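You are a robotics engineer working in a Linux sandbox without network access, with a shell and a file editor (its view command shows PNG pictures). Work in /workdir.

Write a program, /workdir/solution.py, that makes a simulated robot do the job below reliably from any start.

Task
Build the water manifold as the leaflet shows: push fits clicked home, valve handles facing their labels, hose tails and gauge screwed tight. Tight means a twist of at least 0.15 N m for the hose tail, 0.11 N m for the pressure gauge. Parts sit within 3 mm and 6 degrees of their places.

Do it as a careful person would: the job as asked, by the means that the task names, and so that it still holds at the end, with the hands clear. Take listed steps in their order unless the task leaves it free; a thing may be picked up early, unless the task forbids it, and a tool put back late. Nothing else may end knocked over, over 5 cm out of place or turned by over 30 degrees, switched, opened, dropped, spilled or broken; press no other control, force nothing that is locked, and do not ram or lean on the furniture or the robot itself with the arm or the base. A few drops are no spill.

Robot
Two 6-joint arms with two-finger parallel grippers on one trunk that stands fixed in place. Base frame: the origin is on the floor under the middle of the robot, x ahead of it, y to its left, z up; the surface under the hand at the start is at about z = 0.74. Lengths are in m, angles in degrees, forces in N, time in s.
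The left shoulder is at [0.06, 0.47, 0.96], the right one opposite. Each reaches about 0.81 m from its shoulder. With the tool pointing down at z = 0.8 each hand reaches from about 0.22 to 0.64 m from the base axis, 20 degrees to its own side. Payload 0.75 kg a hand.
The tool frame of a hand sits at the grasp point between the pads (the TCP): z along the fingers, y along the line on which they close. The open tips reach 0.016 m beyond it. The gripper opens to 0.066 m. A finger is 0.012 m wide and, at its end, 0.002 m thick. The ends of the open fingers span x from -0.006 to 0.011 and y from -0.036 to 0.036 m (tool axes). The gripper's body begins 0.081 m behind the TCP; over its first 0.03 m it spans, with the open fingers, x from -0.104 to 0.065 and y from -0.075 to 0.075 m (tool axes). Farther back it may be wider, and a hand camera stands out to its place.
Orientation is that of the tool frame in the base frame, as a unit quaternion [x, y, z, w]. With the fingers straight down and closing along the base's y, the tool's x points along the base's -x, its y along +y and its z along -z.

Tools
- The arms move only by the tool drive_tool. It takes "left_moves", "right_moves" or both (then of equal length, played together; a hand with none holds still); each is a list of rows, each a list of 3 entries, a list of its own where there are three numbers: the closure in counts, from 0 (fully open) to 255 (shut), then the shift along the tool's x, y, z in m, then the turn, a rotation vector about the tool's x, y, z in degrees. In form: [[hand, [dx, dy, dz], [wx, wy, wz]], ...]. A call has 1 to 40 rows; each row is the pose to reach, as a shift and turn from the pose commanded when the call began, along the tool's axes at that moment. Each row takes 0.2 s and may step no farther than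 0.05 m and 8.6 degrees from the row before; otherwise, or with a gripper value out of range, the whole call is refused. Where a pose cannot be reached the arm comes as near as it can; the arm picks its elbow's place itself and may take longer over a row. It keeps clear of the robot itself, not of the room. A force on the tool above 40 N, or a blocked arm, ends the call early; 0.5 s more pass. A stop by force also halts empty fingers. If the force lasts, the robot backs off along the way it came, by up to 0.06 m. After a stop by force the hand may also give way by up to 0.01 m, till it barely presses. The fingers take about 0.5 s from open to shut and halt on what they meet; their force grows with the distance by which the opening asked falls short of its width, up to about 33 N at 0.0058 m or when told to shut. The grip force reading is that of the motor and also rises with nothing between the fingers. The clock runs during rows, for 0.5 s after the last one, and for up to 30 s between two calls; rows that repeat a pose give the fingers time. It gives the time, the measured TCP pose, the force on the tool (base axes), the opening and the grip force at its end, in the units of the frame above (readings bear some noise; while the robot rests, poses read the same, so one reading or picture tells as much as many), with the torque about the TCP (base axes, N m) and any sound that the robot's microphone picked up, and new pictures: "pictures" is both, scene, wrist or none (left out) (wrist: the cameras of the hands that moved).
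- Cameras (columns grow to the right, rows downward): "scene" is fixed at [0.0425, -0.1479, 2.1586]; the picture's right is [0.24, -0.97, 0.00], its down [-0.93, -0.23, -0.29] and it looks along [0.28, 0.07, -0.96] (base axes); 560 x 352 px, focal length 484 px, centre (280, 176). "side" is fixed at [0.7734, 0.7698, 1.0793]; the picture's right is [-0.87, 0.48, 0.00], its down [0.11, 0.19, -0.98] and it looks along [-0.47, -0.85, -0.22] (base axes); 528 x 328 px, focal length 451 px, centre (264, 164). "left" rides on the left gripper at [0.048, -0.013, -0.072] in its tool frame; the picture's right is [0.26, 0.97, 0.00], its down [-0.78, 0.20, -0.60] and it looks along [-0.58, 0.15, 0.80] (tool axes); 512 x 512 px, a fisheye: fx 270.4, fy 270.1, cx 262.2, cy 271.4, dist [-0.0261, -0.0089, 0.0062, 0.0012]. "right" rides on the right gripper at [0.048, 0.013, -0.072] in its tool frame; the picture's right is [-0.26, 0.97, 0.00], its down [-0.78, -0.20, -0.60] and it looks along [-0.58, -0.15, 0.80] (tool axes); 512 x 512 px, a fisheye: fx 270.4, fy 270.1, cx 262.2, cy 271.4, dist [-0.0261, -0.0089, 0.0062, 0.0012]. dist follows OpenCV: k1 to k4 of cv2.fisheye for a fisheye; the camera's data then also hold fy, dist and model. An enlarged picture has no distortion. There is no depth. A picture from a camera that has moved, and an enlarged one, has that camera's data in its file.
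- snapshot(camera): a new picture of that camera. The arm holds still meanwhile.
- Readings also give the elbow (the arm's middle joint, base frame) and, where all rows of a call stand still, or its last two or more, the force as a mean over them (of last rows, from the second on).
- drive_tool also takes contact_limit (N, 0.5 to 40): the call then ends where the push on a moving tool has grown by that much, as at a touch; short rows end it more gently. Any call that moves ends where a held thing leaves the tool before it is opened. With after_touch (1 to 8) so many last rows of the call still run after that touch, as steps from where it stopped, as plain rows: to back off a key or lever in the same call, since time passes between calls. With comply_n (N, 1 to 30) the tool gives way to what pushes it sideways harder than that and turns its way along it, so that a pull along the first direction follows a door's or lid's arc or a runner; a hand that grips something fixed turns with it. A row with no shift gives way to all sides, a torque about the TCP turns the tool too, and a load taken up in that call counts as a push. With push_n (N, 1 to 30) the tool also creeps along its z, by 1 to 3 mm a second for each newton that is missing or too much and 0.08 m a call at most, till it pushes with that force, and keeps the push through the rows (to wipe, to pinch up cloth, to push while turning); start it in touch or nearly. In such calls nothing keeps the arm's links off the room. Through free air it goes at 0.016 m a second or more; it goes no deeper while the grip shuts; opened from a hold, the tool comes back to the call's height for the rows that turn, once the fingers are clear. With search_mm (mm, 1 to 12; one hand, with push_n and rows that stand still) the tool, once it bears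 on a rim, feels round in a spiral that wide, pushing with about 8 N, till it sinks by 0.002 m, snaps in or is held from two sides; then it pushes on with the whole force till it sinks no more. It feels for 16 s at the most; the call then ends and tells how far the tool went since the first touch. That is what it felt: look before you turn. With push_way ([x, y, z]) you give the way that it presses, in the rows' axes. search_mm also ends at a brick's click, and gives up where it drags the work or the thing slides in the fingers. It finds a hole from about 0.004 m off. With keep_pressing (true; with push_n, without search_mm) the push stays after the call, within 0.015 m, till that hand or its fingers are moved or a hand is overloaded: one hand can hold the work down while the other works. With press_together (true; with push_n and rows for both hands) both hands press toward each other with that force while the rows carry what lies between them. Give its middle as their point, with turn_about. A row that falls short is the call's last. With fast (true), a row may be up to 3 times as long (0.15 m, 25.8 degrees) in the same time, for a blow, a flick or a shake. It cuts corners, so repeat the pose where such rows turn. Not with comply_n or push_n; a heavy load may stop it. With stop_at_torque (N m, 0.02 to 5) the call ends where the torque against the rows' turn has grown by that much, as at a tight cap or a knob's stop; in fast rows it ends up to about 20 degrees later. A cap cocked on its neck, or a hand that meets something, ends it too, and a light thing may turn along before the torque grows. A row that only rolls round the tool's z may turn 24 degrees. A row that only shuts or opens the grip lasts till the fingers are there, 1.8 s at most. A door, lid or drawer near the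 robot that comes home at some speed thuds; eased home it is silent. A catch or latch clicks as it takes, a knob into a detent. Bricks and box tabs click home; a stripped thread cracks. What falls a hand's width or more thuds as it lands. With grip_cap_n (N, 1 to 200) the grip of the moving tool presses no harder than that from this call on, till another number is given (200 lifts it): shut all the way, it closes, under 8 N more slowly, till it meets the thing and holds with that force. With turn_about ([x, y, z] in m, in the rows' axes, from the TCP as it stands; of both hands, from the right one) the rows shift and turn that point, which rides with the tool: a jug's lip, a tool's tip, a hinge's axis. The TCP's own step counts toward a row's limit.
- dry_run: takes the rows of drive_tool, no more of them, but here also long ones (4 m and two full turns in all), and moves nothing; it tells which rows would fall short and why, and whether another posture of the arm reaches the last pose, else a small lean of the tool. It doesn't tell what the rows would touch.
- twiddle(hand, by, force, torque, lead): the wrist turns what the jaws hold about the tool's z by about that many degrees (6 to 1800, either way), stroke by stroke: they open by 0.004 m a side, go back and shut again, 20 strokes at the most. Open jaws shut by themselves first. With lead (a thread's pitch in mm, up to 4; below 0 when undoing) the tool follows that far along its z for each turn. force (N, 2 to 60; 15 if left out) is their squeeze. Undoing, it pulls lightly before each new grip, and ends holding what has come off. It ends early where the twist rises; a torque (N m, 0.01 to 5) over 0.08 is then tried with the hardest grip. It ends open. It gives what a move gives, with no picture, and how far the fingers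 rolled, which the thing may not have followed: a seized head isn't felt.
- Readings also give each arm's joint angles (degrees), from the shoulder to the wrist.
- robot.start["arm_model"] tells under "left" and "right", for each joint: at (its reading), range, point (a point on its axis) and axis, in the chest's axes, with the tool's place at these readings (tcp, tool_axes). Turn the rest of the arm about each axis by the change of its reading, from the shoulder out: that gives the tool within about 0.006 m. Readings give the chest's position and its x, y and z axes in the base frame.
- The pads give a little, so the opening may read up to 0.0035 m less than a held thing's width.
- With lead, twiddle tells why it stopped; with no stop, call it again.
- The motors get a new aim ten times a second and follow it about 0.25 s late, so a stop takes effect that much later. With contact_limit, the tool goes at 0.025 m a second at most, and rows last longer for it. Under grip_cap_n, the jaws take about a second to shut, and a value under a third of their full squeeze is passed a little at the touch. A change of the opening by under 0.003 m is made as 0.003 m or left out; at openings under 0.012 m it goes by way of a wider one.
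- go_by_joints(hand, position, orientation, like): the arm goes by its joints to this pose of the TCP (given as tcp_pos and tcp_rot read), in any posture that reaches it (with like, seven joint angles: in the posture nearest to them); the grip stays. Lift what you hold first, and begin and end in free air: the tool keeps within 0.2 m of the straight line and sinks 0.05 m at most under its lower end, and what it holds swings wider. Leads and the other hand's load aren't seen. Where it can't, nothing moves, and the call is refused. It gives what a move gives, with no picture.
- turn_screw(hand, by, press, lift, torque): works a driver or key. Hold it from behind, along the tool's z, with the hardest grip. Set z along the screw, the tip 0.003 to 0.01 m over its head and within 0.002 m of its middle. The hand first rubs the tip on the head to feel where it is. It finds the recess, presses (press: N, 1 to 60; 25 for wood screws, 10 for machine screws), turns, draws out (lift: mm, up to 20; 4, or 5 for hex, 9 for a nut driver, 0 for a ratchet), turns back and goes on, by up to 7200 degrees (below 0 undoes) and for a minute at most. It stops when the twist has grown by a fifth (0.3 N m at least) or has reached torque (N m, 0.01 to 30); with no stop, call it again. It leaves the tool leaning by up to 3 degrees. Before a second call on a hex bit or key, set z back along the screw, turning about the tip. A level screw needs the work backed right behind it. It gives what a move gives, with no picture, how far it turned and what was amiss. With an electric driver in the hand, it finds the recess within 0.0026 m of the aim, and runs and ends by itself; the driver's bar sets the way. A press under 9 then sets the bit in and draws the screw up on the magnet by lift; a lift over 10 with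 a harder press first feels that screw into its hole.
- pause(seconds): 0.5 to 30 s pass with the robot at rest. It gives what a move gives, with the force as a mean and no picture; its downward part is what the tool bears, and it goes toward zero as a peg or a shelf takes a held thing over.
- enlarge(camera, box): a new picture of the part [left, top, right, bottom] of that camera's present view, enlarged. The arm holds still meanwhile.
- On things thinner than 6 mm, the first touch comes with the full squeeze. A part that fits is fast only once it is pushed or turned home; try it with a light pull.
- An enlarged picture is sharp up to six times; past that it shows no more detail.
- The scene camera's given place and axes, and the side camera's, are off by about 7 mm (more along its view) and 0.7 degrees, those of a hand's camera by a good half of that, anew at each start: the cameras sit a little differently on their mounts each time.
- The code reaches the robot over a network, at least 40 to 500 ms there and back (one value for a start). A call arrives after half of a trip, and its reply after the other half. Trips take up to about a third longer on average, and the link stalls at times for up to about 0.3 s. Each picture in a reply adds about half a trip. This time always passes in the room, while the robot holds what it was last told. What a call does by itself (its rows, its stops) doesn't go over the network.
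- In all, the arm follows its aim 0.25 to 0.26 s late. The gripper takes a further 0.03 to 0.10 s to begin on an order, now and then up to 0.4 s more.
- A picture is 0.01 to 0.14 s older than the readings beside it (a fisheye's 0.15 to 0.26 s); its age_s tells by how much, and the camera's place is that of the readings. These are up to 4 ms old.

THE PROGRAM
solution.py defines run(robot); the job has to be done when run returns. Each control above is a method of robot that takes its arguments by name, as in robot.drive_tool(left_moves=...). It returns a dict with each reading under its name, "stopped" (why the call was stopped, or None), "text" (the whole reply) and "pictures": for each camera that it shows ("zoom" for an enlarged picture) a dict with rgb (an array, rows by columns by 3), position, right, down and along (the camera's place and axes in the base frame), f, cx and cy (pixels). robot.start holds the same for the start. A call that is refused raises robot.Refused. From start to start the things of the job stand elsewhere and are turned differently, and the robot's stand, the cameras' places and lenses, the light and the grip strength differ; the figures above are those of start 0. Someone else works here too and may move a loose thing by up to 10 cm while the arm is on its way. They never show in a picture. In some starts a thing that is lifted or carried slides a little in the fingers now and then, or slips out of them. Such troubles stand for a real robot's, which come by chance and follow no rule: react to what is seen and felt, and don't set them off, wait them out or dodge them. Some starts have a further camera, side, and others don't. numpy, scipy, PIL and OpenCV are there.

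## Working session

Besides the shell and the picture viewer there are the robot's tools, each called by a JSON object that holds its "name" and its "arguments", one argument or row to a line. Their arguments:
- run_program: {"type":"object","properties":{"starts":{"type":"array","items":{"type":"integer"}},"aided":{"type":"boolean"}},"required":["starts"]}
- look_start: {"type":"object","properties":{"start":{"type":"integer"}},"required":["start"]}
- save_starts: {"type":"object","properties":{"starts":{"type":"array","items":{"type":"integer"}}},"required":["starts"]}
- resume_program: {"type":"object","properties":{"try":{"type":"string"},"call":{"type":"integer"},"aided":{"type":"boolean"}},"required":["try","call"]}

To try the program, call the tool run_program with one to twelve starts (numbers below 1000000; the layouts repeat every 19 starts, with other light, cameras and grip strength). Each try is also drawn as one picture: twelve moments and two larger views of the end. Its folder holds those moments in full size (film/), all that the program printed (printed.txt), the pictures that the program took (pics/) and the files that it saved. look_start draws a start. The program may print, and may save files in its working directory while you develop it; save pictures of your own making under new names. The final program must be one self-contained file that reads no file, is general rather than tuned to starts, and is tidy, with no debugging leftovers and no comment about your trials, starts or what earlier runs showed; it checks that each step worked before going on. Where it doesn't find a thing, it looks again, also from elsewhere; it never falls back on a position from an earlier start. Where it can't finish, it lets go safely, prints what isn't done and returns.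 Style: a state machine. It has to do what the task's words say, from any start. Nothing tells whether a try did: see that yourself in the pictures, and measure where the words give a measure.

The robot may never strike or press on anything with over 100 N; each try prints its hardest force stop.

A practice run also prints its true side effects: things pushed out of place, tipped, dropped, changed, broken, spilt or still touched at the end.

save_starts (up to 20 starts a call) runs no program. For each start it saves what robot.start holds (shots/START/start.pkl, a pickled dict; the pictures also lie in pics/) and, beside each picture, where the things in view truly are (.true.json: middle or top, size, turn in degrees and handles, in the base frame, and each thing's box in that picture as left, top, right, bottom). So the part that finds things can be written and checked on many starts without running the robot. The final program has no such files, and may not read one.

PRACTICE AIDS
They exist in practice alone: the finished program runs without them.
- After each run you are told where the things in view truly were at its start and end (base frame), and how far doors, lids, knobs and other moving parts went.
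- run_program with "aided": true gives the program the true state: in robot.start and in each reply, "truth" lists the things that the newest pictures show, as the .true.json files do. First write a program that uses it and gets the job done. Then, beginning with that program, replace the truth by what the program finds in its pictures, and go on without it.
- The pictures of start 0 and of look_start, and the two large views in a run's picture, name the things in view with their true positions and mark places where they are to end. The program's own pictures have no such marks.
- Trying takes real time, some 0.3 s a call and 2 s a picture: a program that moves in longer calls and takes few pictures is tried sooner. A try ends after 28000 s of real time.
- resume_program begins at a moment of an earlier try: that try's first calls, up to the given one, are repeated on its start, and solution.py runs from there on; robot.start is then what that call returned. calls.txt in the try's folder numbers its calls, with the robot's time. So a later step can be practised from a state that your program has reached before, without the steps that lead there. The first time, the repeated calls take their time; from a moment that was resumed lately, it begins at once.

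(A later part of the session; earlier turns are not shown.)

```bash
cd /workdir && cmp solution.py final_v2.py && wc -l src/* solution.py && cat src/80_builder*
```

```text
   113 src/00_geometry.py
   159 src/10_shapes.py
   203 src/20_fitting.py
   246 src/30_models.py
   249 src/40_arm.py
   422 src/50_planning.py
   302 src/60_survey.py
   407 src/70_hands.py
   480 src/80_builder.py
  2548 solution.py
  5129 total
# -------------------------------------------------------------------------- the state machine
# A thread's pitch and its turn to the seat; the push, the twist (N m) and the stroke that make it tight.
Thread = collections.namedtuple('Thread', 'pitch turn force tight proof')
THREADS = {TAIL: Thread(1.9 * MM, 1130, 27, 0.15, 7.5), GAUGE: Thread(1.34 * MM, 1080, 20, 0.11, 25)}
SEATED = 0.1            # this much twist shows that the thread no longer runs free
TWIST_MARGIN = 0.025    # for the scatter in a measured twist
MOST_TWIST = 0.5        # no stroke twists harder, to spare the thread
PROOF_STEPS = 6         # of a tightening stroke, each with a reading of the twist
WIND_UP = 2             # the hand gives by this angle before the twist is on the part
PUSHES = (6, 12, 18, 24, 28, 32, 35, 38)
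HANDLE_LEAD = 2         # a valve is set this far ahead, since screwing its hose tail on drags it back
HANDLE_PLAY = 5         # and it is set anew before it has been dragged back this far
THREAD_DRAG = 0.003     # the share of a free thread's turn that the valve may follow
WASHER_DROP = 6 * MM    # a washer's seat lies so deep that the fingers let it go this far above
MOST_TROUBLES, MOST_PICKS, MOST_PROOFS = 12, 16, 10     # for one place in the manifold


class Slot:
    """A place in the manifold and its part: where that ends (goal), where the hand brings it (target),
    and where it stands before it is screwed down (perch)."""

    def __init__(self, kind, below=None, socket=0):
        self.kind, self.below = kind, below
        top = below.goal @ shift(z=below.kind.length) if below else shift(SOCKET_X * MM, socket * MM, SOCKET_TOP * MM)
        self.goal = top @ shift(z=-kind.seat)
        self.target = self.goal @ shift(z=WASHER_DROP * (kind is WASHER)) @ rz(HANDLE_LEAD * (kind in VALVES))
        thread = THREADS.get(kind)
        self.perch = shift(z=thread.pitch * thread.turn / 360 if thread else 0) @ self.goal
        self.part, self.done = None, False
        self.visited = False        # whether a part has been handled here since the last look
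        self.proofs = []            # the twist that each tightening stroke has put on the part
        self.turned = self.troubles = self.picks = self.tries = 0

    @property
    def name(self):
        return self.kind.name + (f' on the {self.valve.kind.name}' if self.valve and self.valve is not self else '')

    @property
    def valve(self):
        return self if self.kind in VALVES else self.below and self.below.valve

    @property
    def is_seated(self):
        return bool(self.proofs) and self.proofs[-1] >= SEATED

    @property
    def is_tight(self):
        """Whether one stroke was tight by a margin, or two were tight at all."""
        excess = np.array(self.proofs) - THREADS[self.kind].tight
        return (excess >= TWIST_MARGIN).any() or (excess >= 0).sum() >= 2

    @property
    def is_overturned(self):
        """Whether the part has been screwed on for longer than it can take to get it tight."""
        return self.turned > THREADS[self.kind].turn + 400 or len(self.proofs) > MOST_PROOFS

    def holds(self, part):
        return part.kind is self.kind and norm(part.middle - apply(self.goal, self.kind.middle)) < 0.025


def leaflet_steps():
    """The slots, grouped by the steps of the leaflet."""
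    risers = [Slot(kind, socket=y) for kind, y in zip(RISERS + [ADAPTOR], SOCKET_Y)]
    valves = [Slot(kind, riser) for kind, riser in zip(VALVES, risers)]
    washers = [Slot(WASHER, valve) for valve in valves]
    tails = [Slot(TAIL, washer) for washer in reversed(washers)]
    return [risers, valves, washers, tails, [Slot(GAUGE, risers[-1])]]


class Builder:
    """Each state is a method that does one thing, checks it and gives the next state.

    A state that goes wrong raises Trouble, which leads to the state recover."""

    def __init__(self, robot):
        self.robot = robot
        self.arms = [Arm(robot, side, shift(0.5, 0, TABLE_HEIGHT)) for side in SHOULDER]
        self.plan = Planner(self.arms)
        self.hands = Hands(robot, self.plan)
        self.steps = leaflet_steps()
        self.slots = [slot for step in self.steps for slot in step]
        self.slot, self.leg = self.slots[0], None
        self.arm = None             # the arm that stands before the slot
        self.stroke = None          # the grip to screw with
        self.friction = 0           # what its joints add to the twist as read
        self.leeway = np.inf        # how much farther it may drag the valve below along
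        self.leaflet = None         # the leaflet's pose
        self.sightings = {}         # the board's pose in the frame of each fixed camera
        self.vetted = set()         # loose parts that can still be taken when their turn comes

    def run(self):
        state = self.start
        while state:
            log('##', state.__name__, self.slot.name)  #dev
            try:
                state = state()
            except (Trouble, self.robot.Refused, ValueError, IndexError) as trouble:
                print(f'{self.slot.name}: {trouble}')
                log('TROUBLE', trouble if isinstance(trouble, Trouble) else traceback.format_exc())  #dev
                self.slot.troubles += 1
                state = self.recover if self.slot.troubles < MOST_TROUBLES + 3 else None
        undone = [slot.name for slot in self.slots if not slot.done]
        print('Not done: ' + ', '.join(undone) if undone else 'The manifold is built.')

    def loose(self):
        return [part for part in self.plan.parts if part.state == 'loose']

    def missing(self):
        """The kinds of the parts whose whereabouts are not known, one entry for each."""
        counts = collections.Counter(slot.kind for slot in self.slots)
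        return list((counts - collections.Counter(part.kind for part in self.plan.parts)).elements())

    # ------------------------------------------------------------------------ finding things
    def start(self):
        for arm in self.arms:
            arm.go(PARKED)
        return self.survey

    def survey(self):
        """Finds the board, the leaflet and the loose parts with a fixed camera."""
        self.hands.park(*self.arms)
        for camera in (name for name in ('scene', 'side') if name in self.robot.start['pictures']):
            view = View(self.robot.snapshot(camera=camera)['pictures'][camera])
            seen = find_board(view)
            if seen is not None:
                break
        else:
            raise Trouble('the board is not seen')
        sharp = stitched_view(self.robot, camera, view, seen)
        seen = refine([sharp], BOARD, seen, spread(2, 0.2), [(TABLE, seen)], pitch=6).T
        self.follow_board(camera, level_board(view, seen))
        evidence = Evidence(sharp, seen, [(self.hands.fixed() + TRIM, seen)] + self.hands.scenery(seen, *self.loose()))
        self.leaflet = evidence.leaflet()
        self.plan.leaflet = [box((0, 30), (-215, 215), (-10, 305)).moved(self.leaflet)]
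        self.take_stock(evidence, self.loose(), self.plan.mirages)
        log('survey', len(self.plan.parts), 'missing', [kind.name for kind in self.missing()])  #dev
        return self.calibrate if any(arm.mount is None for arm in self.arms) else self.choose

    def take_stock(self, evidence, doubted, mirages=()):
        """Forgets those of the doubted parts that should show and do not, and finds what is missing."""
        evidence.explain([cuboid(*LEAFLET, 'paper')], self.leaflet)
        for part in doubted:
            if part.is_aloft or evidence.hides(part.kind, part.T) > 0.35 or evidence.cover(part.kind, part.T) > 0.4:
                evidence.explain(part.solids, part.T)
            else:
                self.plan.parts.remove(part)
        self.plan.parts += evidence.parts(self.missing(), mirages)

    def follow_board(self, camera, board):
        """Lets the arms know where the board is, or how it has slid since this camera last saw it."""
        slide = inv(self.sightings.get(camera, board)) @ board
        log('board', board[:2, 3].round(3), show(slide))  #dev
        for arm in self.arms:
            arm.board = arm.board @ slide if self.sightings else board
            arm.cov[6:, 6:] += np.diag(untwist(slide) ** 2)
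        self.sightings[camera] = board

    def calibrate(self):
        """Each arm looks at the board from three sides."""
        for arm, side in zip(self.arms, (1, -1)):
            for target, azimuth, lean in (((-0.07, 0.18, 0.02), -20, 15), ((0.01, 0.08, 0.06), -10, 45),
                                          ((-0.03, 0.15, 0.02), -70, 30)):
                self.hands.go_and_look([arm], np.multiply(target, (1, side, 1)), azimuth * side, lean, 0.16)
            log('calibrated', arm.side, arm.offsets.round(2))  #dev
            if arm.mount is None:
                raise Trouble(f'the {arm.side} hand cannot look at the board')
        return self.choose

    def search(self):
        """Looks over the board through the hands' cameras for a part that the fixed camera does not show."""
        spots = list(itertools.product((0.11, -0.13), (0.12, -0.12, 0.35, -0.35)))
        for x, y in spots[::-1 if self.slot.troubles % 2 else 1]:
            arm, view = self.hands.go_and_look(self.arms, (x, y, 0.02), 0, 10, 0.2)
            if arm:
                near = [part for part in self.loose() if np.abs(part.middle[:2] - (x, y)).max() < 0.13]
                self.take_stock(self.hands.evidence(arm, view, *near), near)
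                if any(part.kind is self.slot.kind for part in self.loose()):
                    return self.choose
        self.slot.troubles += 3
        raise Trouble('it is nowhere to be seen')

    def look_in_place(self):
        """Looks whether a part that was last handled at its place has stayed there."""
        slot, part = self.slot, Part(self.slot.kind, self.slot.perch)
        self.plan.parts = [p for p in self.plan.parts if p.state != 'loose' or not slot.holds(p)]
        self.arm, _ = self.hands.go_and_look(self.arms, part.middle, 0, 50, 0.08)
        T, sure = self.hands.see_standing(self.arm, part, slot.goal) if self.arm else (None, False)
        slot.visited = False
        if sure:
            self.plan.parts.append(part)
            if slot.kind is WASHER or slot.kind in THREADS:
                slot.part, part.state = part, 'laid'
                return self.check_fit
            part.T = T
        return self.choose

    # ------------------------------------------------------------------------------ deciding
    def choose(self):
        """Picks the next place in the leaflet's order, and the next leg of a part's way to it."""
        step = next((step for step in self.steps if not all(slot.done for slot in step)), [])
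        slots = [slot for slot in step if not slot.done and slot.troubles < MOST_TROUBLES and slot.picks < MOST_PICKS]
        if not slots:
            return self.finish
        self.slot = slot = min(slots, key=lambda slot: slot.troubles // 3)
        self.arm = None
        if slot.part:
            return self.check_fit
        strays = [part for part in self.loose() if slot.holds(part)]
        if slot.visited and (strays or slot.kind in self.missing()):
            return self.look_in_place
        parts = strays or [part for part in self.loose() if part.kind is slot.kind and not part.is_aloft]
        parts.sort(key=lambda part: norm(part.middle - slot.goal[:3, 3]))
        if not parts:
            return self.search
        self.leg = self.early_leg() or self.next_leg(parts) or self.clearing_leg(parts)
        if not self.leg:
            self.plan.parts.remove(parts[0])
            raise Trouble('there is no way to take it')
        log('== leg', self.leg.part.kind.name, round(self.leg.cost, 1), self.leg.arm.side, self.leg.place is slot.target, (self.leg.part.middle * 1000).round(), (self.leg.place[:3, 3] * 1000).round())  #dev
        return self.pick

    def next_leg(self, parts):
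        legs = []
        for part in parts:
            legs.append(self.plan.route(part, self.slot.target))
            if legs[-1].cost < 5:
                break
        best = min(legs, key=lambda leg: leg.cost)
        return best if best.arm else None

    def last_slot(self, kind):
        return [slot for slot in self.slots if slot.kind is kind and not slot.part][-1]

    def early_leg(self):
        """Moves a part out from where the growing manifold would shut it in."""
        for part in self.loose():
            if part not in self.vetted and part.kind is not self.slot.kind:
                self.vetted.add(part)
                slot = self.last_slot(part.kind)
                before = [s for s in self.slots[:self.slots.index(slot)] if not s.part]
                later = [block.moved(s.goal) for s in before for block in s.kind.blocks]
                now = self.plan.obstacles(part)
                then = self.plan.least_pick_cost(part, now + later)
                if then > 4.5 and then > self.plan.least_pick_cost(part, now) + 1.5:
                    leg = self.plan.route(part, slot.target, later=later)
                    if leg.arm:
                        self.vetted.remove(part)
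                        return leg
        return None

    def clearing_leg(self, parts):
        """Moves another loose part out of the way of one that is wanted."""
        for part in parts:
            near = sorted((p for p in self.loose() if p is not part and norm(p.middle - part.middle) < 0.2),
                          key=lambda p: norm(p.middle - part.middle))
            zone = [drum(0, 25, 90).moved(shift(*part.middle[:2]))]
            for spared in [[p] for p in near] + [near] * (len(near) > 1):
                if self.plan.route(part, self.slot.target, spared).arm:
                    for other in spared:
                        leg = self.plan.route(other, self.last_slot(other.kind).target, later=zone)
                        if leg.arm:
                            return leg
        return None

    # ------------------------------------------------------------------------- moving a part
    def pick(self):
        _, part, self.arm, place = self.leg
        self.slot.picks += 1
        self.slot.visited |= self.slot.holds(part)
        if not self.hands.pick(self.arm, part, place, place is self.slot.target):
            return self.choose
        if place is not self.slot.target:
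            return self.set_down
        return self.drop_in if part.kind is WASHER else self.fit

    def set_down(self):
        self.hands.set_down(self.arm, self.leg.place)
        return self.choose

    def fit(self):
        """Pushes the held part home till it snaps, or stands it on its thread."""
        hands, arm, slot, kind, part = self.hands, self.arm, self.slot, self.slot.kind, self.leg.part
        thread, carrier = THREADS.get(kind), (slot.valve if kind is TAIL else slot.below)
        for nudge in (0, 1.5 * MM, -1.5 * MM):
            place, aside, opening = hands.offer(arm, slot.target, kind.seat, carrier and carrier.part)
            mouth = shift(*aside + nudge * unit(place[:2, 3] - arm.camera()[:2, 3])) @ place
            slot.visited = True
            hands.enter(arm, mouth, kind.seat, 0.003 if kind is GAUGE else 0.007)
            arm.heard = ''
            for force in PUSHES if thread is None else (2, 4, 6):
                inside = hands.height(arm, place) < kind.seat - 0.004
                if 'snap' in arm.heard or (force > 24 and not inside):
                    break
                hands.push(arm, place if inside else mouth, force)
            hands.ease(arm)
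            height = hands.height(arm, place)
            state(arm, hands, place, 'eased')  #dev
            if 'snap' in arm.heard if thread is None else height < kind.seat - 2.5 * MM:
                slot.part, slot.turned, slot.proofs = part, 0, []
                T = upright_to(arm.tool() @ hands.in_hand, slot.perch)
                hands.let_go(arm, opening, 'laid' if thread else 'fast', T)
                return self.check_fit
            arm.line(lifted(place) @ inv(hands.in_hand), pace=0.004)
            if kind is RISERS[0] and height < 0.004:        # its band is so near its middle that its ends look alike
                hands.in_hand, part.tried = kind.reversed(hands.in_hand), True
                raise Trouble('it does not snap in with this end')
        raise Trouble('it does not go home')

    def drop_in(self):
        """Lets the held washer go in the valve's mouth, with the fingers just clear of the rim."""
        hands, arm, slot = self.hands, self.arm, self.slot
        height = min(WASHER_DROP + np.array([-1.5, 0, 1.5, 3]) * MM, key=lambda h: h / MM + self.plan.placing(
            arm, hands.held, hands.in_hand, hands.width, shift(z=h) @ slot.goal, True)[0])
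        place, aside, opening = hands.offer(arm, shift(z=height) @ slot.goal, WASHER.seat - height, slot.below.part)
        slot.visited = True
        hands.enter(arm, shift(*aside) @ place, WASHER.seat - height, WASHER.seat - height)
        arm.settle(hands.in_hand[:3, 3], place[:3, 3] + np.r_[aside, 0], 0.8 * MM, 3)
        state(arm, hands, shift(*aside) @ place, 'dropping')  #dev
        slot.part = hands.held
        hands.let_go(arm, opening, 'laid', slot.goal)
        return self.check_fit

    def check_fit(self):
        """Makes sure by a picture that the part stands in its place, and leads on to what it still needs."""
        slot, part = self.slot, self.slot.part
        T, slot.visited = self.inspect(), False
        if T is None and part.state == 'fast' and slot.troubles % 3 < 2:
            raise Trouble('it is not seen in its place')
        off = np.inf if T is None else norm(apply(T, part.kind.middle) - part.middle)
        if off > 0.006 or angle_between(T[:3, 2], [0, 0, 1]) > 10:
            slot.part, part.state = None, 'loose'
            if T is None:
                self.plan.parts.remove(part)
            else:
                part.T = T
            raise Trouble('it does not sit in its place')
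        part.T = upright_to(T, part.T)
        if slot.kind in VALVES:
            return self.turn_valve
        if slot.kind in THREADS:
            return self.take_thread
        slot.done = True
        return self.choose

    def inspect(self):
        """Measures the slot's part from where the arm is and, if in doubt, from in front; gives its pose or None."""
        slot, part = self.slot, self.slot.part
        T, sure = self.hands.see_standing(self.arm, part, slot.goal) if self.arm else (None, False)
        if T is not None and not part.kind.is_round and not sure:
            angle = heading(T[:3, 0])
            sure = abs(angle) > 20 and abs(wrap(angle - heading(part.T[:3, 0]))) < 15
        if T is None or not (sure or part.kind.is_round):
            azimuth = 25 * (slot.troubles % 3 - 1) if slot.troubles else 0
            arm, _ = self.hands.go_and_look(self.arms, part.middle, azimuth, 50, 0.08)
            T = self.hands.see_standing(arm, part, slot.goal)[0] if arm else T
        return T

    # ---------------------------------------------------------------------------- turning it
    def turn_valve(self):
        """Turns a valve on its riser, unless its handle was just seen to face its label."""
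        slot, part = self.slot, self.slot.part
        final = all(other.done for other in self.slots if other.valve is slot and other.kind is TAIL)
        angle = wrap(HANDLE_LEAD * (not final) - heading(part.T[:3, 0]))
        if abs(angle) < (min(2.5 + slot.tries / 2, 5) if final else min(2 + slot.tries / 4, 3)):
            slot.done, slot.tries = True, 0
            return self.choose
        slot.tries += 1
        if slot.tries % 8 == 0:
            raise Trouble('its handle does not face its label')
        stroke = self.hands.take_standing(part, angle)
        part.T, self.arm = part.T @ rz(self.hands.wrench_on(stroke, part.kind, stroke.angle, 2)[0]), stroke.arm
        self.hands.withdraw(stroke.arm, stroke.opening)
        return self.check_fit

    def take_thread(self):
        """Puts a hand around the part that stands on its thread; valves that it may turn are looked at afterwards."""
        slot, thread = self.slot, THREADS[self.slot.kind]
        self.stroke = self.hands.take_standing(slot.part, -thread.turn)
        for valve in [slot.valve] if slot.valve else self.steps[1]:
            valve.done = False
        self.arm = self.stroke.arm
        swing = max(self.stroke.angle, -thread.proof)
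        self.friction = self.hands.friction(self.stroke, swing, steps=PROOF_STEPS, pace=thread.proof / 10)
        self.leeway = HANDLE_PLAY + heading(slot.valve.part.T[:3, 0]) if slot.valve else np.inf
        return self.tighten if slot.is_seated else self.screw

    def screw(self):
        """Makes a quick stroke, as long as the thread runs free."""
        free = THREADS[self.slot.kind].turn - 20 - self.slot.turned
        if free < 5 or np.isinf(self.twist(free, force=9, stop_at_torque=0.14)):
            return self.seat
        return self.screw

    def seat(self):
        """Makes a slow stroke, till the part meets its seat.

        Bearing down on the part keeps the push fit below it from turning along."""
        if self.slot.is_overturned or self.leeway < 1:
            return self.check_tight
        if self.twist(40, force=THREADS[self.slot.kind].force, pace=1.2, stop_at_torque=SEATED) < SEATED:
            return self.screw
        self.slot.proofs.append(SEATED)
        self.leeway -= 1
        return self.tighten

    def tighten(self):
        """Makes a short stroke and measures its twist, till the strokes have shown that the part is tight."""
        slot, thread = self.slot, THREADS[self.slot.kind]
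        angle = min(thread.proof, self.leeway + WIND_UP)
        if slot.is_tight or slot.is_overturned or angle < 0.8 * thread.proof:
            return self.check_tight
        twist = self.twist(angle, force=thread.force, steps=PROOF_STEPS, pace=angle / 10, stop_at_torque=MOST_TWIST)
        slot.proofs.append(min(twist, MOST_TWIST))
        self.leeway -= (angle - WIND_UP) * slot.is_seated
        return self.tighten if slot.is_seated else self.screw

    def twist(self, angle, **options):
        """Screws the part on by up to that angle and swings the open hand back.

        Gives the twist on the part toward the stroke's end, or infinity if its rise stopped the stroke."""
        slot, part, stroke = self.slot, self.slot.part, self.stroke
        turned, moment = self.hands.wrench_on(stroke, part.kind, max(stroke.angle, -angle), **options)
        slot.turned -= turned
        sunk = shift(z=max(turned / 360 * THREADS[part.kind].pitch, slot.goal[2, 3] - part.T[2, 3]))
        part.T, self.stroke = sunk @ part.T, stroke._replace(axis=sunk @ stroke.axis, tool=sunk @ stroke.tool)
        self.hands.swing(self.stroke, turned, 0)
        self.leeway -= THREAD_DRAG * abs(turned)
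        log(f'  twist {moment - self.friction:.3f} friction {self.friction:.3f} total {slot.turned:.0f} leeway {self.leeway:.1f}')  #dev
        if 'truth' in self.robot.start and slot.turned > 1050:  #dev
            stroke.arm.send([stroke.arm.command], pictures='wrist')  #dev
            tell(stroke.arm, part, f'total {slot.turned:.0f}')  #dev
        return moment - self.friction

    def check_tight(self):
        """Makes sure that the part has gone down its thread, and that it is tight or can still get so."""
        slot, part, thread = self.slot, self.slot.part, THREADS[self.slot.kind]
        self.hands.withdraw(self.arm, self.stroke.opening)
        T = self.inspect()
        if T is None:
            raise Trouble('it is not seen in its place')
        if T[2, 3] - slot.goal[2, 3] > 0.8 * thread.pitch * thread.turn / 360:
            slot.turned, slot.proofs, part.T = 0, [], upright_to(part.T, slot.perch)
            raise Trouble('its thread does not take')
        if slot.is_tight:
            print(f'{slot.name}: tight, with a twist of about {max(slot.proofs):.2f} N m')
            part.T, part.state, slot.done = slot.goal, 'fast', True
        elif slot.is_overturned:
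            slot.turned, slot.proofs = thread.turn, []
            raise Trouble('it does not get tight')
        return self.choose

    # ------------------------------------------------------------------- trouble, and the end
    def recover(self):
        """Puts a held part back and frees the hand, so that everything can be looked at anew."""
        hands = self.hands
        self.plan.regret()
        for arm in (arm for arm in self.arms if np.abs(arm.q - PARKED).max() > 5):
            part = hands.held
            if part and arm.opening > hands.width / 2:
                try:
                    hands.put_back(arm)
                    continue
                except Trouble as trouble:
                    print(f'The {part.kind.name} could not be put back: {trouble}')
            if hands.held:
                hands.held = None
                self.plan.parts.remove(part)
            arm.grip(min(arm.opening + 0.008, WIDEST), 200, hold=1)
            if clearance(arm.tool()[None], arm.opening, SUPPORTS + self.plan.obstacles())[0] < 0.015:
                away = backed_off(arm.tool())
                if np.isfinite(joint_cost(arm.joints(away))):
                    arm.line(away, pace=0.014)
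        return self.survey if self.slot.troubles <= MOST_TROUBLES else self.choose

    def finish(self):
        self.hands.park(*self.arms)


def run(robot):
    Builder(robot).run()
```

```bash
cd /workdir && cat src/50_planning.py
```

```text
# ---------------------------------------------------------------------------------- planning
BACK_OFF, LIFT = 0.055, 0.045       # the straight ways to and from a grip
FAR = 0.03                          # a gap wider than this is as good as any
LEAST_GAP = -1.8 * MM               # where nothing else will do, a finger may scrape along something
FINGER_GAPS = (0.008, 0.004)        # between an open finger and the part, at each side
AZIMUTHS = np.arange(0, 360, 15.0)
LEANS = (0, 15, 30, 40, 50, 58, 66, 75, 85, 95, 108, 117, 127, 140, 160, 180)
PLATFORM = box((-400, 205), (-620, 620), (0, 855))      # the robot's own, in the base frame


class Part:
    """One part, where it is, and how far it has got: loose, held, laid (in its place) or fast."""

    def __init__(self, kind, T, *others):
        self.kind, self.T, self.state, self.solids = kind, T, 'loose', kind.solids
        self.others = others        # poses that would look much the same from where it was seen
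        self.tried = False          # whether a try at its socket has shown which end is which

    @property
    def middle(self):
        return apply(self.T, self.kind.middle)

    @property
    def is_aloft(self):
        """Whether it is up on the manifold."""
        return self.middle[2] > SOCKET_TOP * MM - 0.005

    @property
    def mouth(self):
        return apply(self.T, [0, 0, self.kind.length])

    def blocks(self):
        return [block.moved(self.T) for block in self.kind.blocks]


Leg = collections.namedtuple('Leg', 'cost part arm place')      # one arm takes one part to one place


def part_spheres(kind, in_hand):
    """A group of spheres, like those of the hand, for a part that it holds."""
    spheres = [(0, 0, z, kind.radius + 2 * MM) for z in np.linspace(6 * MM, kind.length - 6 * MM, 5)]
    if not kind.is_round:
        spheres += [(-0.03, 0, z, 0.01) for z in (0.018, 0.033, 0.048)]
    spheres = np.array(spheres)
    return np.c_[apply(in_hand, spheres[:, :3]), spheres[:, 3], np.zeros(len(spheres))]


def clearance(tools, opening, blocks, groups=HAND):
    """The least gap between the blocks and the hand at each of these poses."""
    gaps = np.full(len(tools), FAR)
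    if not len(tools):
        return gaps
    position, axes = tools[:, :3, 3], np.ascontiguousarray(np.swapaxes(tools[:, :3, :3], 1, 2))
    blocks = [b for b in blocks if b.distance(position[::1 + len(tools) // 400]).min() < 0.3]
    for group in groups:
        centre = group[:, :3].mean(0)
        size = (norm(group[:, :3] - centre, axis=1) + group[:, 3]).max()
        origin = position + axes[:, 1] * np.reshape(group[0, 4] * opening / 2, (-1, 1))
        middles = origin + centre @ axes
        for block in blocks:
            i = np.flatnonzero((block.distance(middles) - size < gaps) & (gaps > -4 * MM))
            if len(i):
                points = origin[i, None] + group[:, :3] @ axes[i]
                found = block.distance(points.reshape(-1, 3)).reshape(len(i), -1) - group[:, 3]
                gaps[i] = np.minimum(gaps[i], found.min(1))
    return gaps


def forearm_clearance(arm, q, blocks):
    frames = joint_frames(arm.side, q + arm.offsets)
    elbow, wrist = (apply(inv(arm.board), frames[k][:, :3, 3]) for k in (2, 3))
    points = np.concatenate([wrist + t * (elbow - wrist) for t in (0.15, 0.35, 0.6)])
    tall = [b for b in blocks if b.frame[2, 3] + norm(b.half) > 0.09]
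    return np.min([b.distance(points) for b in tall], 0).reshape(3, -1).min(0) - 0.04


def gap_cost(gap):
    scrape = np.where(gap < 0, 7 - 6000 * gap, 0)
    return np.where(gap > LEAST_GAP, 3 * np.exp(-np.maximum(gap, 0) / 0.0025) + scrape, np.inf)


def turning_cost(angle):
    return np.where(np.abs(wrap(angle)) < 1, 0, 2 + np.abs(wrap(angle)) / 90)


def joint_cost(q):
    """How near joint angles are to a limit, to full stretch or to the wrist's singularity."""
    pitch = np.abs(q[..., 4])
    cost = (np.maximum(48 - q[..., 2], 0) / 14) ** 2 + (np.maximum(25 - pitch, 0) / 14) ** 2
    cost += (np.maximum(np.abs(q[..., [3, 5]]) - 140, 0) ** 2).sum(-1) / 900 + 0.4 * (q[..., 4] < 0)
    return np.where(((q > LOWEST) & (q < HIGHEST)).all(-1) & (pitch > LEAST_PITCH), cost, np.inf)


def posture_costs(arm, tools, ways):
    """The cost of reaching each tool pose and the poses on the ways from it, and the joints for it."""
    cost, joints = np.full(len(tools), np.inf), np.zeros((len(tools), 6))
    wrist = apply(arm.board, tools[:, :3, 3] - HAND_LENGTH * tools[:, :3, 2])
    i = np.flatnonzero((norm(wrist - SHOULDER[arm.side], axis=1) < 0.604) & (wrist[:, 0] > 0.13))
    plain = arm.joints(np.stack([tools[i]] + [way(tools[i]) for way in ways]), False)
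    flipped = wrap((plain + arm.offsets) * [1, 1, 1, 1, -1, 1] + [0, 0, 0, 180, 0, 180]) - arm.offsets
    for q in (plain, flipped):
        each = joint_cost(q)
        smooth = (np.abs(q - q[0]).max((0, 2), initial=0) < 50) & (q[..., 4] * q[0, :, 4] > 0).all(0)
        total = np.where(smooth, 0.6 * each[0] + 0.4 * each.max(0), np.inf)
        better = total < cost[i]
        cost[i[better]], joints[i[better]] = total[better], q[0, better]
    return cost, joints


def backed_off(tools):
    return tools @ shift(z=-BACK_OFF)


def lifted(tools):
    return shift(z=LIFT) @ tools


def pad_point(back):
    """The middle of the pads, so far from the TCP toward the tips."""
    return shift(2.5 * MM + 0.1 * back, 0, back)


def open_width(width, gap):
    return np.minimum(width + 2 * gap, WIDEST)


class Grips:
    """The ways to hold a kind of part: tool poses in its frame, by style and by azimuth about its axis."""

    def __init__(self, kind):
        styles = [(*station, lean, roll, back) for station in kind.stations for lean in LEANS
                  for roll in (0, 180) for back in kind.backs]
        if kind.family in ('riser', 'adaptor') and kind.length < WIDEST - 0.008:      # by its ends, as a last resort
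            half = kind.length / 2
            styles += [(half, half, 6, 90, roll, back) for roll in (90, -90) for back in kind.backs]
        z, radius, cost, self.lean, self.roll, back = np.transpose(styles)
        self.width = 2 * radius
        held = tool_turn(AZIMUTHS, self.lean[:, None], self.roll[:, None])
        self.poses = shift(z=z[:, None]) @ held @ inv(pad_point(back))[:, None]
        n = 1 if kind.is_round else len(AZIMUTHS)
        tools, width = self.poses[:, :n].reshape(-1, 4, 4), np.repeat(self.width, n)
        gap = np.full(len(tools), -FAR)
        i = np.flatnonzero(clearance(tools, width + 0.002, kind.blocks, FACES) > 0.5 * MM)
        gap[i] = np.min([clearance(tools[i] @ shift(z=-k * 0.012), width[i] + 0.008, kind.blocks) for k in range(3)], 0)
        near = np.where(gap > -0.5 * MM, gap_cost(gap + 0.5 * MM), np.inf)
        self.cost = (cost + (back / 0.01) ** 2 / 2)[:, None] + near.reshape(-1, n) + 0 * AZIMUTHS
        self.usable = np.isfinite(self.cost).any(1, keepdims=True)
        self.blind = (1.5 * (self.roll > 0) * (self.lean > 10) + 0.4 * (self.lean < 25))[:, None]     # a poor view
        self.feeble = 6 * (self.width < 0.02)[:, None]      # too narrow to twist with


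class Planner:
    """Chooses grips, places to set parts down and paths, clear of everything known."""

    def __init__(self, arms):
        self.arms = arms
        self.parts = []
        self.leaflet = []
        self.mirages = []       # parts that were not where they had been seen
        self.last = None        # the style of the grip that was planned last
        self.grips = {kind: Grips(kind) for kind in KINDS if kind not in VALVES}
        self.grips.update(dict.fromkeys(VALVES, Grips(VALVES[0])))

    def obstacles(self, *spared):
        """All but the supports, grown a little: a finger may brush a support, but nothing else."""
        blocks = FIXTURES[len(SUPPORTS):] + self.leaflet + [PLATFORM.moved(inv(self.arms[0].board))]
        blocks += [b for part in self.parts if part not in spared and part.state != 'held' for b in part.blocks()]
        return [Block(b.frame, b.half + 1.5 * MM, b.is_round) for b in blocks]

    def hold_costs(self, arm, tools, width, blocks, ways=(backed_off, lifted)):
        """For tool poses that hold a part so wide: their cost, their joints and how wide to open there."""
        cost, joints = posture_costs(arm, tools, ways)
        width, opening = np.full(len(tools), width), np.zeros(len(tools))
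        i = np.flatnonzero(np.isfinite(cost))
        shut = clearance(tools[i], width[i], SUPPORTS + blocks)
        cost[i[shut <= LEAST_GAP]] = np.inf
        i, shut = i[shut > LEAST_GAP], shut[shut > LEAST_GAP]
        if len(i):
            shut = np.minimum(shut, forearm_clearance(arm, joints[i], blocks))
        best = np.full(len(i), np.inf)
        for extra, gap in zip((0, 0.8), FINGER_GAPS):
            k = np.flatnonzero(best > extra + gap_cost(shut))
            wide, at = open_width(width[i[k]], gap), tools[i[k]]
            free = np.minimum(shut[k], clearance(at, wide, SUPPORTS + blocks))
            for back in (0.015, 0.035):
                free = np.minimum(free, clearance(at @ shift(z=-back), wide, blocks))
            total = extra + gap_cost(free)
            better = total < best[k]
            best[k[better]], opening[i[k[better]]] = total[better], wide[better]
        cost[i] += best
        return cost + 3 * tools[:, 2, 1] ** 2 + np.maximum(tools[:, 2, 2] + 0.45, 0), joints, opening

    def grip_costs(self, arm, kind, places, blocks, wanted, **options):
        """Tables by place, style and azimuth: the cost of the wanted grips, their joints and their opening."""
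        grips, index = self.grips[kind], []
        for n, place in enumerate(places):
            up = place[2] @ grips.poses
            lowest = np.min([up @ point for point in ((0.054, 0, -0.076, 1), (-0.1, 0, -0.111, 1))], 0)
            style, azimuth = np.nonzero(wanted & (up[..., 2] < 0.4) & (np.abs(up[..., 1]) < 0.75) & (lowest > 0.018))
            index.append(np.c_[0 * style + n, style, azimuth])
        n, style, azimuth = index = tuple(np.vstack(index).T)
        tools = np.array(places)[n] @ grips.poses[style, azimuth]
        shape = (len(places),) + grips.cost.shape
        tables = np.full(shape, np.inf, np.float32), np.zeros(shape + (6,), np.float32), np.zeros(shape, np.float32)
        for table, values in zip(tables, self.hold_costs(arm, tools, grips.width[style], blocks, **options)):
            table[index] = values
        return tables

    def pick_costs(self, arm, kind, places, blocks, wanted=True):
        """Costs by what stays the same while a part is carried: a round part's azimuth does not."""
        own = self.grips[kind].cost
        table = self.grip_costs(arm, kind, places, blocks, wanted & np.isfinite(own))[0] + own
        return table.min(-1, keepdims=True) if kind.is_round else table

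    def fit_costs(self, arm, kind, goal, blocks):
        """The same for a part's place in the manifold, where a valve may still be turned."""
        grips = self.grips[kind]
        table = self.grip_costs(arm, kind, [goal], blocks, grips.usable)[0][0] + grips.blind
        if kind.is_round:
            return (table + grips.cost).min(-1, keepdims=True)
        return grips.cost + (table[:, None] + turning_cost(AZIMUTHS - AZIMUTHS[:, None])).min(-1)

    @staticmethod
    def spots(blocks):
        """Free places on the board, spread along it, each with the room around it."""
        x, y = np.meshgrid(np.arange(-0.16, 0.125, 0.01), np.arange(-0.37, 0.375, 0.01))
        points = np.c_[x.ravel(), y.ravel(), np.full(x.size, (BOARD_TOP + 9) * MM)]
        room = np.min([b.distance(points) for b in SUPPORTS[2:] + blocks], 0)
        room = np.minimum(room, 0.035 + np.minimum(0.165 - np.abs(points[:, 0] + 0.02), 0.4 - np.abs(points[:, 1])))
        worth = np.minimum(room, 0.075) - 0.012 * (points[:, 0] > 0.06) - 0.02 * np.abs(points[:, 1])
        spots = []
        while len(spots) < 7 and worth.max() > 0:
            k = worth.argmax()
            spots.append((shift(*points[k, :2], BOARD_TOP * MM), room[k]))
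            worth[norm(points - points[k], axis=1) < 0.085] = 0
        return spots

    def rests(self, part, blocks):
        """Ways to set a part down for a new grip, and a cost for each."""
        kind, rests = part.kind, []
        for spot, room in self.spots(blocks):
            if room > np.hypot(*kind.corners[:, :2].T).max() + 0.008:
                stand = {'riser': 0.6, 'washer': 0.3, 'gauge': 0.8}.get(kind.family, 0)
                rests += [(spot @ rz(yaw) @ kind.upright, stand) for yaw in AZIMUTHS[::24 if kind.is_round else 2]]
            if room > np.hypot(kind.length / 2, kind.radius) + 0.012:
                lying = min(kind.lying, key=lambda T: norm(T[2, :3] - part.T[2, :3]))
                rolls_off = 3 * kind.is_round * (spot[0, 3] < -0.125) * np.sin(rad(AZIMUTHS[::3])) ** 2
                rests += [(spot @ rz(yaw) @ lying, 0.5 + 4 * (kind is WASHER) + cost)
                          for yaw, cost in zip(AZIMUTHS[::3], rolls_off)]
        return [T for T, _ in rests], np.array([cost for _, cost in rests])

    def least_pick_cost(self, part, blocks):
        return min(self.pick_costs(arm, part.kind, [part.T], blocks).min() for arm in self.arms)

    def route(self, part, goal, spared=(), later=None):
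        """The first leg of the cheapest way to bring a part to the goal, with up to two new grips.

        With later, the part is first set down where it can still be taken once these blocks are there."""
        kind, blocks, regrip = part.kind, self.obstacles(part, *spared), 3.0
        picks = [self.pick_costs(arm, kind, [part.T], blocks)[0] for arm in self.arms]
        best = Leg(np.inf, part, None, None)
        if not any(np.isfinite(pick).any() for pick in picks):
            return best
        blocks = blocks + (later or [])
        fits = [self.fit_costs(arm, kind, goal, blocks) for arm in self.arms]
        for arm, pick, fit in zip(self.arms, picks, fits):
            if later is None and (pick + fit).min() < best.cost:
                best = Leg((pick + fit).min(), part, arm, goal)
        places, extra = self.rests(part, blocks)
        for regrips in (1, 2):
            if best.cost < regrip * regrips + 2.5 or not places:
                break
            rests = [self.pick_costs(arm, kind, places, blocks, np.isfinite(pick) | np.isfinite(fit) | (regrips > 1))
                     for arm, pick, fit in zip(self.arms, picks, fits)]
            onward = extra + regrip + np.min([(rest + fit).min((1, 2)) for rest, fit in zip(rests, fits)], 0)
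            if regrips > 1:
                onward = extra + regrip + np.min([(rest + (rest + onward[:, None, None]).min(0)).min((1, 2))
                                                  for rest in rests], 0)
            for arm, pick, rest in zip(self.arms, picks, rests):
                total = (pick + rest).min((1, 2)) + onward
                if total.min() < best.cost:
                    best = Leg(total.min(), part, arm, places[total.argmin()])
        return best

    def grip(self, arm, part, place, fitting, near=None):
        """The best grip that takes a part to that place: tool pose, joints, width and opening."""
        kind, blocks = part.kind, self.obstacles(part)
        grips = self.grips[kind]
        put = self.fit_costs(arm, kind, place, blocks) if fitting else self.pick_costs(arm, kind, [place], blocks)[0]
        cost, joints, opening = (table[0] for table in
                                 self.grip_costs(arm, kind, [part.T], blocks, np.isfinite(put + grips.cost)))
        total = cost + grips.cost + put + (0 if near is None else np.abs(joints - near).max(-1) / 40)
        key = np.unravel_index(total.argmin(), total.shape)
        if not np.isfinite(total[key]):
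            return None
        self.last = grips, key[0]
        return part.T @ grips.poses[key], joints[key].astype(float), grips.width[key[0]], float(opening[key])

    def refuge(self, arm, part, tool, width):
        """The tool's pose and joints to let a part go in the open, held as it was taken at that pose; or None."""
        blocks = self.obstacles(part)
        under = shift(*part.middle[:2], apply(part.T, part.kind.corners)[:, 2].min() - 5 * MM)
        spots = [spot for spot, room in self.spots(blocks) if room > part.kind.size + 0.012 and spot[0, 3] < 0]
        tools = (np.reshape(spots, (-1, 1, 4, 4)) @ rz(AZIMUTHS) @ inv(under) @ tool).reshape(-1, 4, 4)
        cost, joints, _ = self.hold_costs(arm, tools, width, blocks)
        return (tools[cost.argmin()], joints[cost.argmin()]) if np.isfinite(cost).any() else None

    def regret(self):
        """Makes the last grip, and those like it, less likely to be chosen again."""
        if self.last:
            grips, style = self.last
            grips.cost[(grips.lean == grips.lean[style]) & (grips.roll == grips.roll[style])] += 1.5
        self.last = None

    def placing(self, arm, part, in_hand, width, place, fitting):
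        """How to hold a part at a place, given how it sits in the hand: cost, tool pose, joints and opening."""
        turns = np.arange(0, 360, 5.0) if part.kind.is_round or fitting else np.zeros(1)
        tools = place @ rz(turns) @ inv(in_hand)
        cost, joints, opening = self.hold_costs(arm, tools, width, self.obstacles(part))
        k = (cost + (0 if part.kind.is_round else turning_cost(turns))).argmin()
        return cost[k], tools[k], joints[k], opening[k]

    def stroke(self, part, angle):
        """The best grip to turn a standing part about its axis by the angle, or as far as one stroke goes.

        Gives the arm, the tool's pose, its joints, the width, the opening and the stroke's angle."""
        grips, best = self.grips[part.kind], (np.inf, None)
        step, needed = int(np.sign(angle)), int(np.ceil(abs(angle) / AZIMUTHS[1]))
        for arm in self.arms:
            cost, joints, opening = (table[0] for table in self.grip_costs(
                arm, part.kind, [part.T], self.obstacles(part), grips.usable & (grips.lean[:, None] < 100),
                ways=(backed_off,)))
            smooth = np.abs(np.roll(joints, -step, 1) - joints).max(-1) < 40
            worst, narrowest = cost, opening
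            for k in range(1, min(needed, 16) + 1):
                onward = np.where(np.roll(smooth, (1 - k) * step, 1), np.roll(cost, -k * step, 1), np.inf)
                worst = np.maximum(worst, onward)
                narrowest = np.minimum(narrowest, np.roll(opening, -k * step, 1))
                total = worst + grips.cost + grips.blind + grips.feeble + 1.5 * np.log2(np.ceil(needed / k))
                key = np.unravel_index(total.argmin(), total.shape)
                if total[key] < best[0]:
                    self.last = grips, key[0]
                    best = total[key], (arm, part.T @ grips.poses[key], joints[key].astype(float), grips.width[key[0]],
                                        float(narrowest[key]), step * min(abs(angle), k * AZIMUTHS[1]))
        return best[1]

    def viewpoint(self, arm, target, azimuth, lean, distance):
        """The cost and the joints of a view of a point, with the fingers pointing at it about that way."""
        turns = tool_turn(AZIMUTHS, np.arange(0, 61, 15.0)[:, None]).reshape(-1, 4, 4)
        tools, blocks = shift(*target) @ turns @ shift(z=-distance), SUPPORTS + self.obstacles()
        cost, joints = posture_costs(arm, tools, ())
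        gap = np.minimum(clearance(tools, WIDEST, blocks), forearm_clearance(arm, joints, blocks))
        cost += gap_cost(gap - 0.02) + angle_between(tools[:, :3, 2], tool_turn(azimuth, lean)[:3, 2]) / 20
        return cost.min(), joints[cost.argmin()]

    def path(self, arm, goal, load=()):
        """Joint angles to go by, from where the arm is to the goal; load holds a held part's spheres.

        The legs between random postures are taken for free until the most promising ones have been checked."""
        blocks, groups, random = SUPPORTS + self.obstacles(), HAND + list(load), np.random.default_rng(0)
        ends = np.array([arm.q, goal])

        def room(q):
            tools = arm.tool(q)
            gap = np.minimum(clearance(tools, arm.opening, blocks, groups), forearm_clearance(arm, q, blocks))
            return tools[:, :3, 3], gap

        def risk(tcp):
            """Of losing a part that slips out there."""
            beyond = (tcp[..., 0] < -0.19) | (np.abs(tcp[..., 1]) > 0.45)
            return bool(load) * (2500 * np.maximum(tcp[..., 2] - 0.08, 0) + 1000 * beyond)

        def fine(tcp, gap):
            near = end_gaps - 0.2 * np.abs(end_gaps) - 2 * MM + 0.2 * norm(tcp[..., None, :] - end_points, axis=-1)
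            return gap > np.minimum(near.min(-1), 0.022)

        end_points, end_gaps = room(ends)
        for count in (60, 250, 600):
            nodes = np.vstack([ends, self.waypoints(arm, ends, count, random)])
            tcp, gap = room(nodes)
            nodes, tcp = nodes[fine(tcp, gap)], tcp[fine(tcp, gap)]
            length = norm(tcp - tcp[:, None], axis=2)
            graph = 30 + np.abs(nodes - nodes[:, None]).max(2) + length * (100 + 0.8 * risk((tcp + tcp[:, None]) / 2))
            checked = np.eye(len(nodes), dtype=bool)
            for _ in range(40):
                far, before = dijkstra(graph, indices=[0, 1], return_predecessors=True)
                if np.isinf(far[1, 0]):
                    break
                stops = [0]
                while stops[-1] != 1:
                    stops.append(before[1, stops[-1]])
                if checked[stops[:-1], stops[1:]].all():
                    return nodes[stops[1:]]
                promise = np.where(checked, np.inf, far[0, :, None] + graph + far[1])
                a, b = np.unravel_index(np.argsort(promise, axis=None)[:60], graph.shape)
                t = np.linspace(0, 1, 25)[:, None, None]
                way, gap = room((nodes[a] + t * (nodes[b] - nodes[a])).reshape(-1, 6))
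                way, gap = way.reshape(len(t), -1, 3), gap.reshape(len(t), -1)
                free = fine(way, gap).all(0) & (norm(way - way[0] - t * (way[-1] - way[0]), axis=2).max(0) < 0.17)
                free &= way[..., 2].min(0) > np.minimum(way[0, :, 2], way[-1, :, 2]) - 0.035
                cost = 30 + np.abs(nodes[a] - nodes[b]).max(1) + 3000 * (FAR - gap.mean(0))
                cost += (norm(np.diff(way, axis=0), axis=2) * (100 + risk(way[1:]))).sum(0)
                graph[a, b] = graph[b, a] = np.where(free, cost, np.inf)
                checked[a, b] = checked[b, a] = True
        raise Trouble(f'no free path for the {arm.side} arm')

    @staticmethod
    def waypoints(arm, ends, count, random):
        """Postures above both ends of a way, drawn in toward the shoulder, and strewn about between them."""
        t = np.clip(random.uniform(-0.3, 1.3, (count, 1)), 0, 1)
        q = ends[0] + t * (ends[1] - ends[0])
        q[:, 3:] += random.normal(0, 30, (count, 3)) * random.random((count, 1))
        tools, (a, b) = arm.tool(q), arm.tool(ends)[:, :3, 3]
        tools[:, :3, 3] = a + t * (b - a) + random.normal(0, 0.08, (count, 3)) * random.random((count, 1))
        tools[:, 2, 3] = random.uniform(0.07, 0.36, count)
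        found = [arm.joints(tools, q[:, 4] < 0)]
        for end in ends:
            found.append(arm.joints(shift(z=np.array([0.03, 0.06, 0.12, 0.2])) @ arm.tool(end), end[4] < 0))
            found.append([np.r_[end[0], -12, 100, wrist] for wrist in (end[3:], (0, 60, 0))])
        found = np.vstack(found)
        return found[np.isfinite(joint_cost(found))]
```

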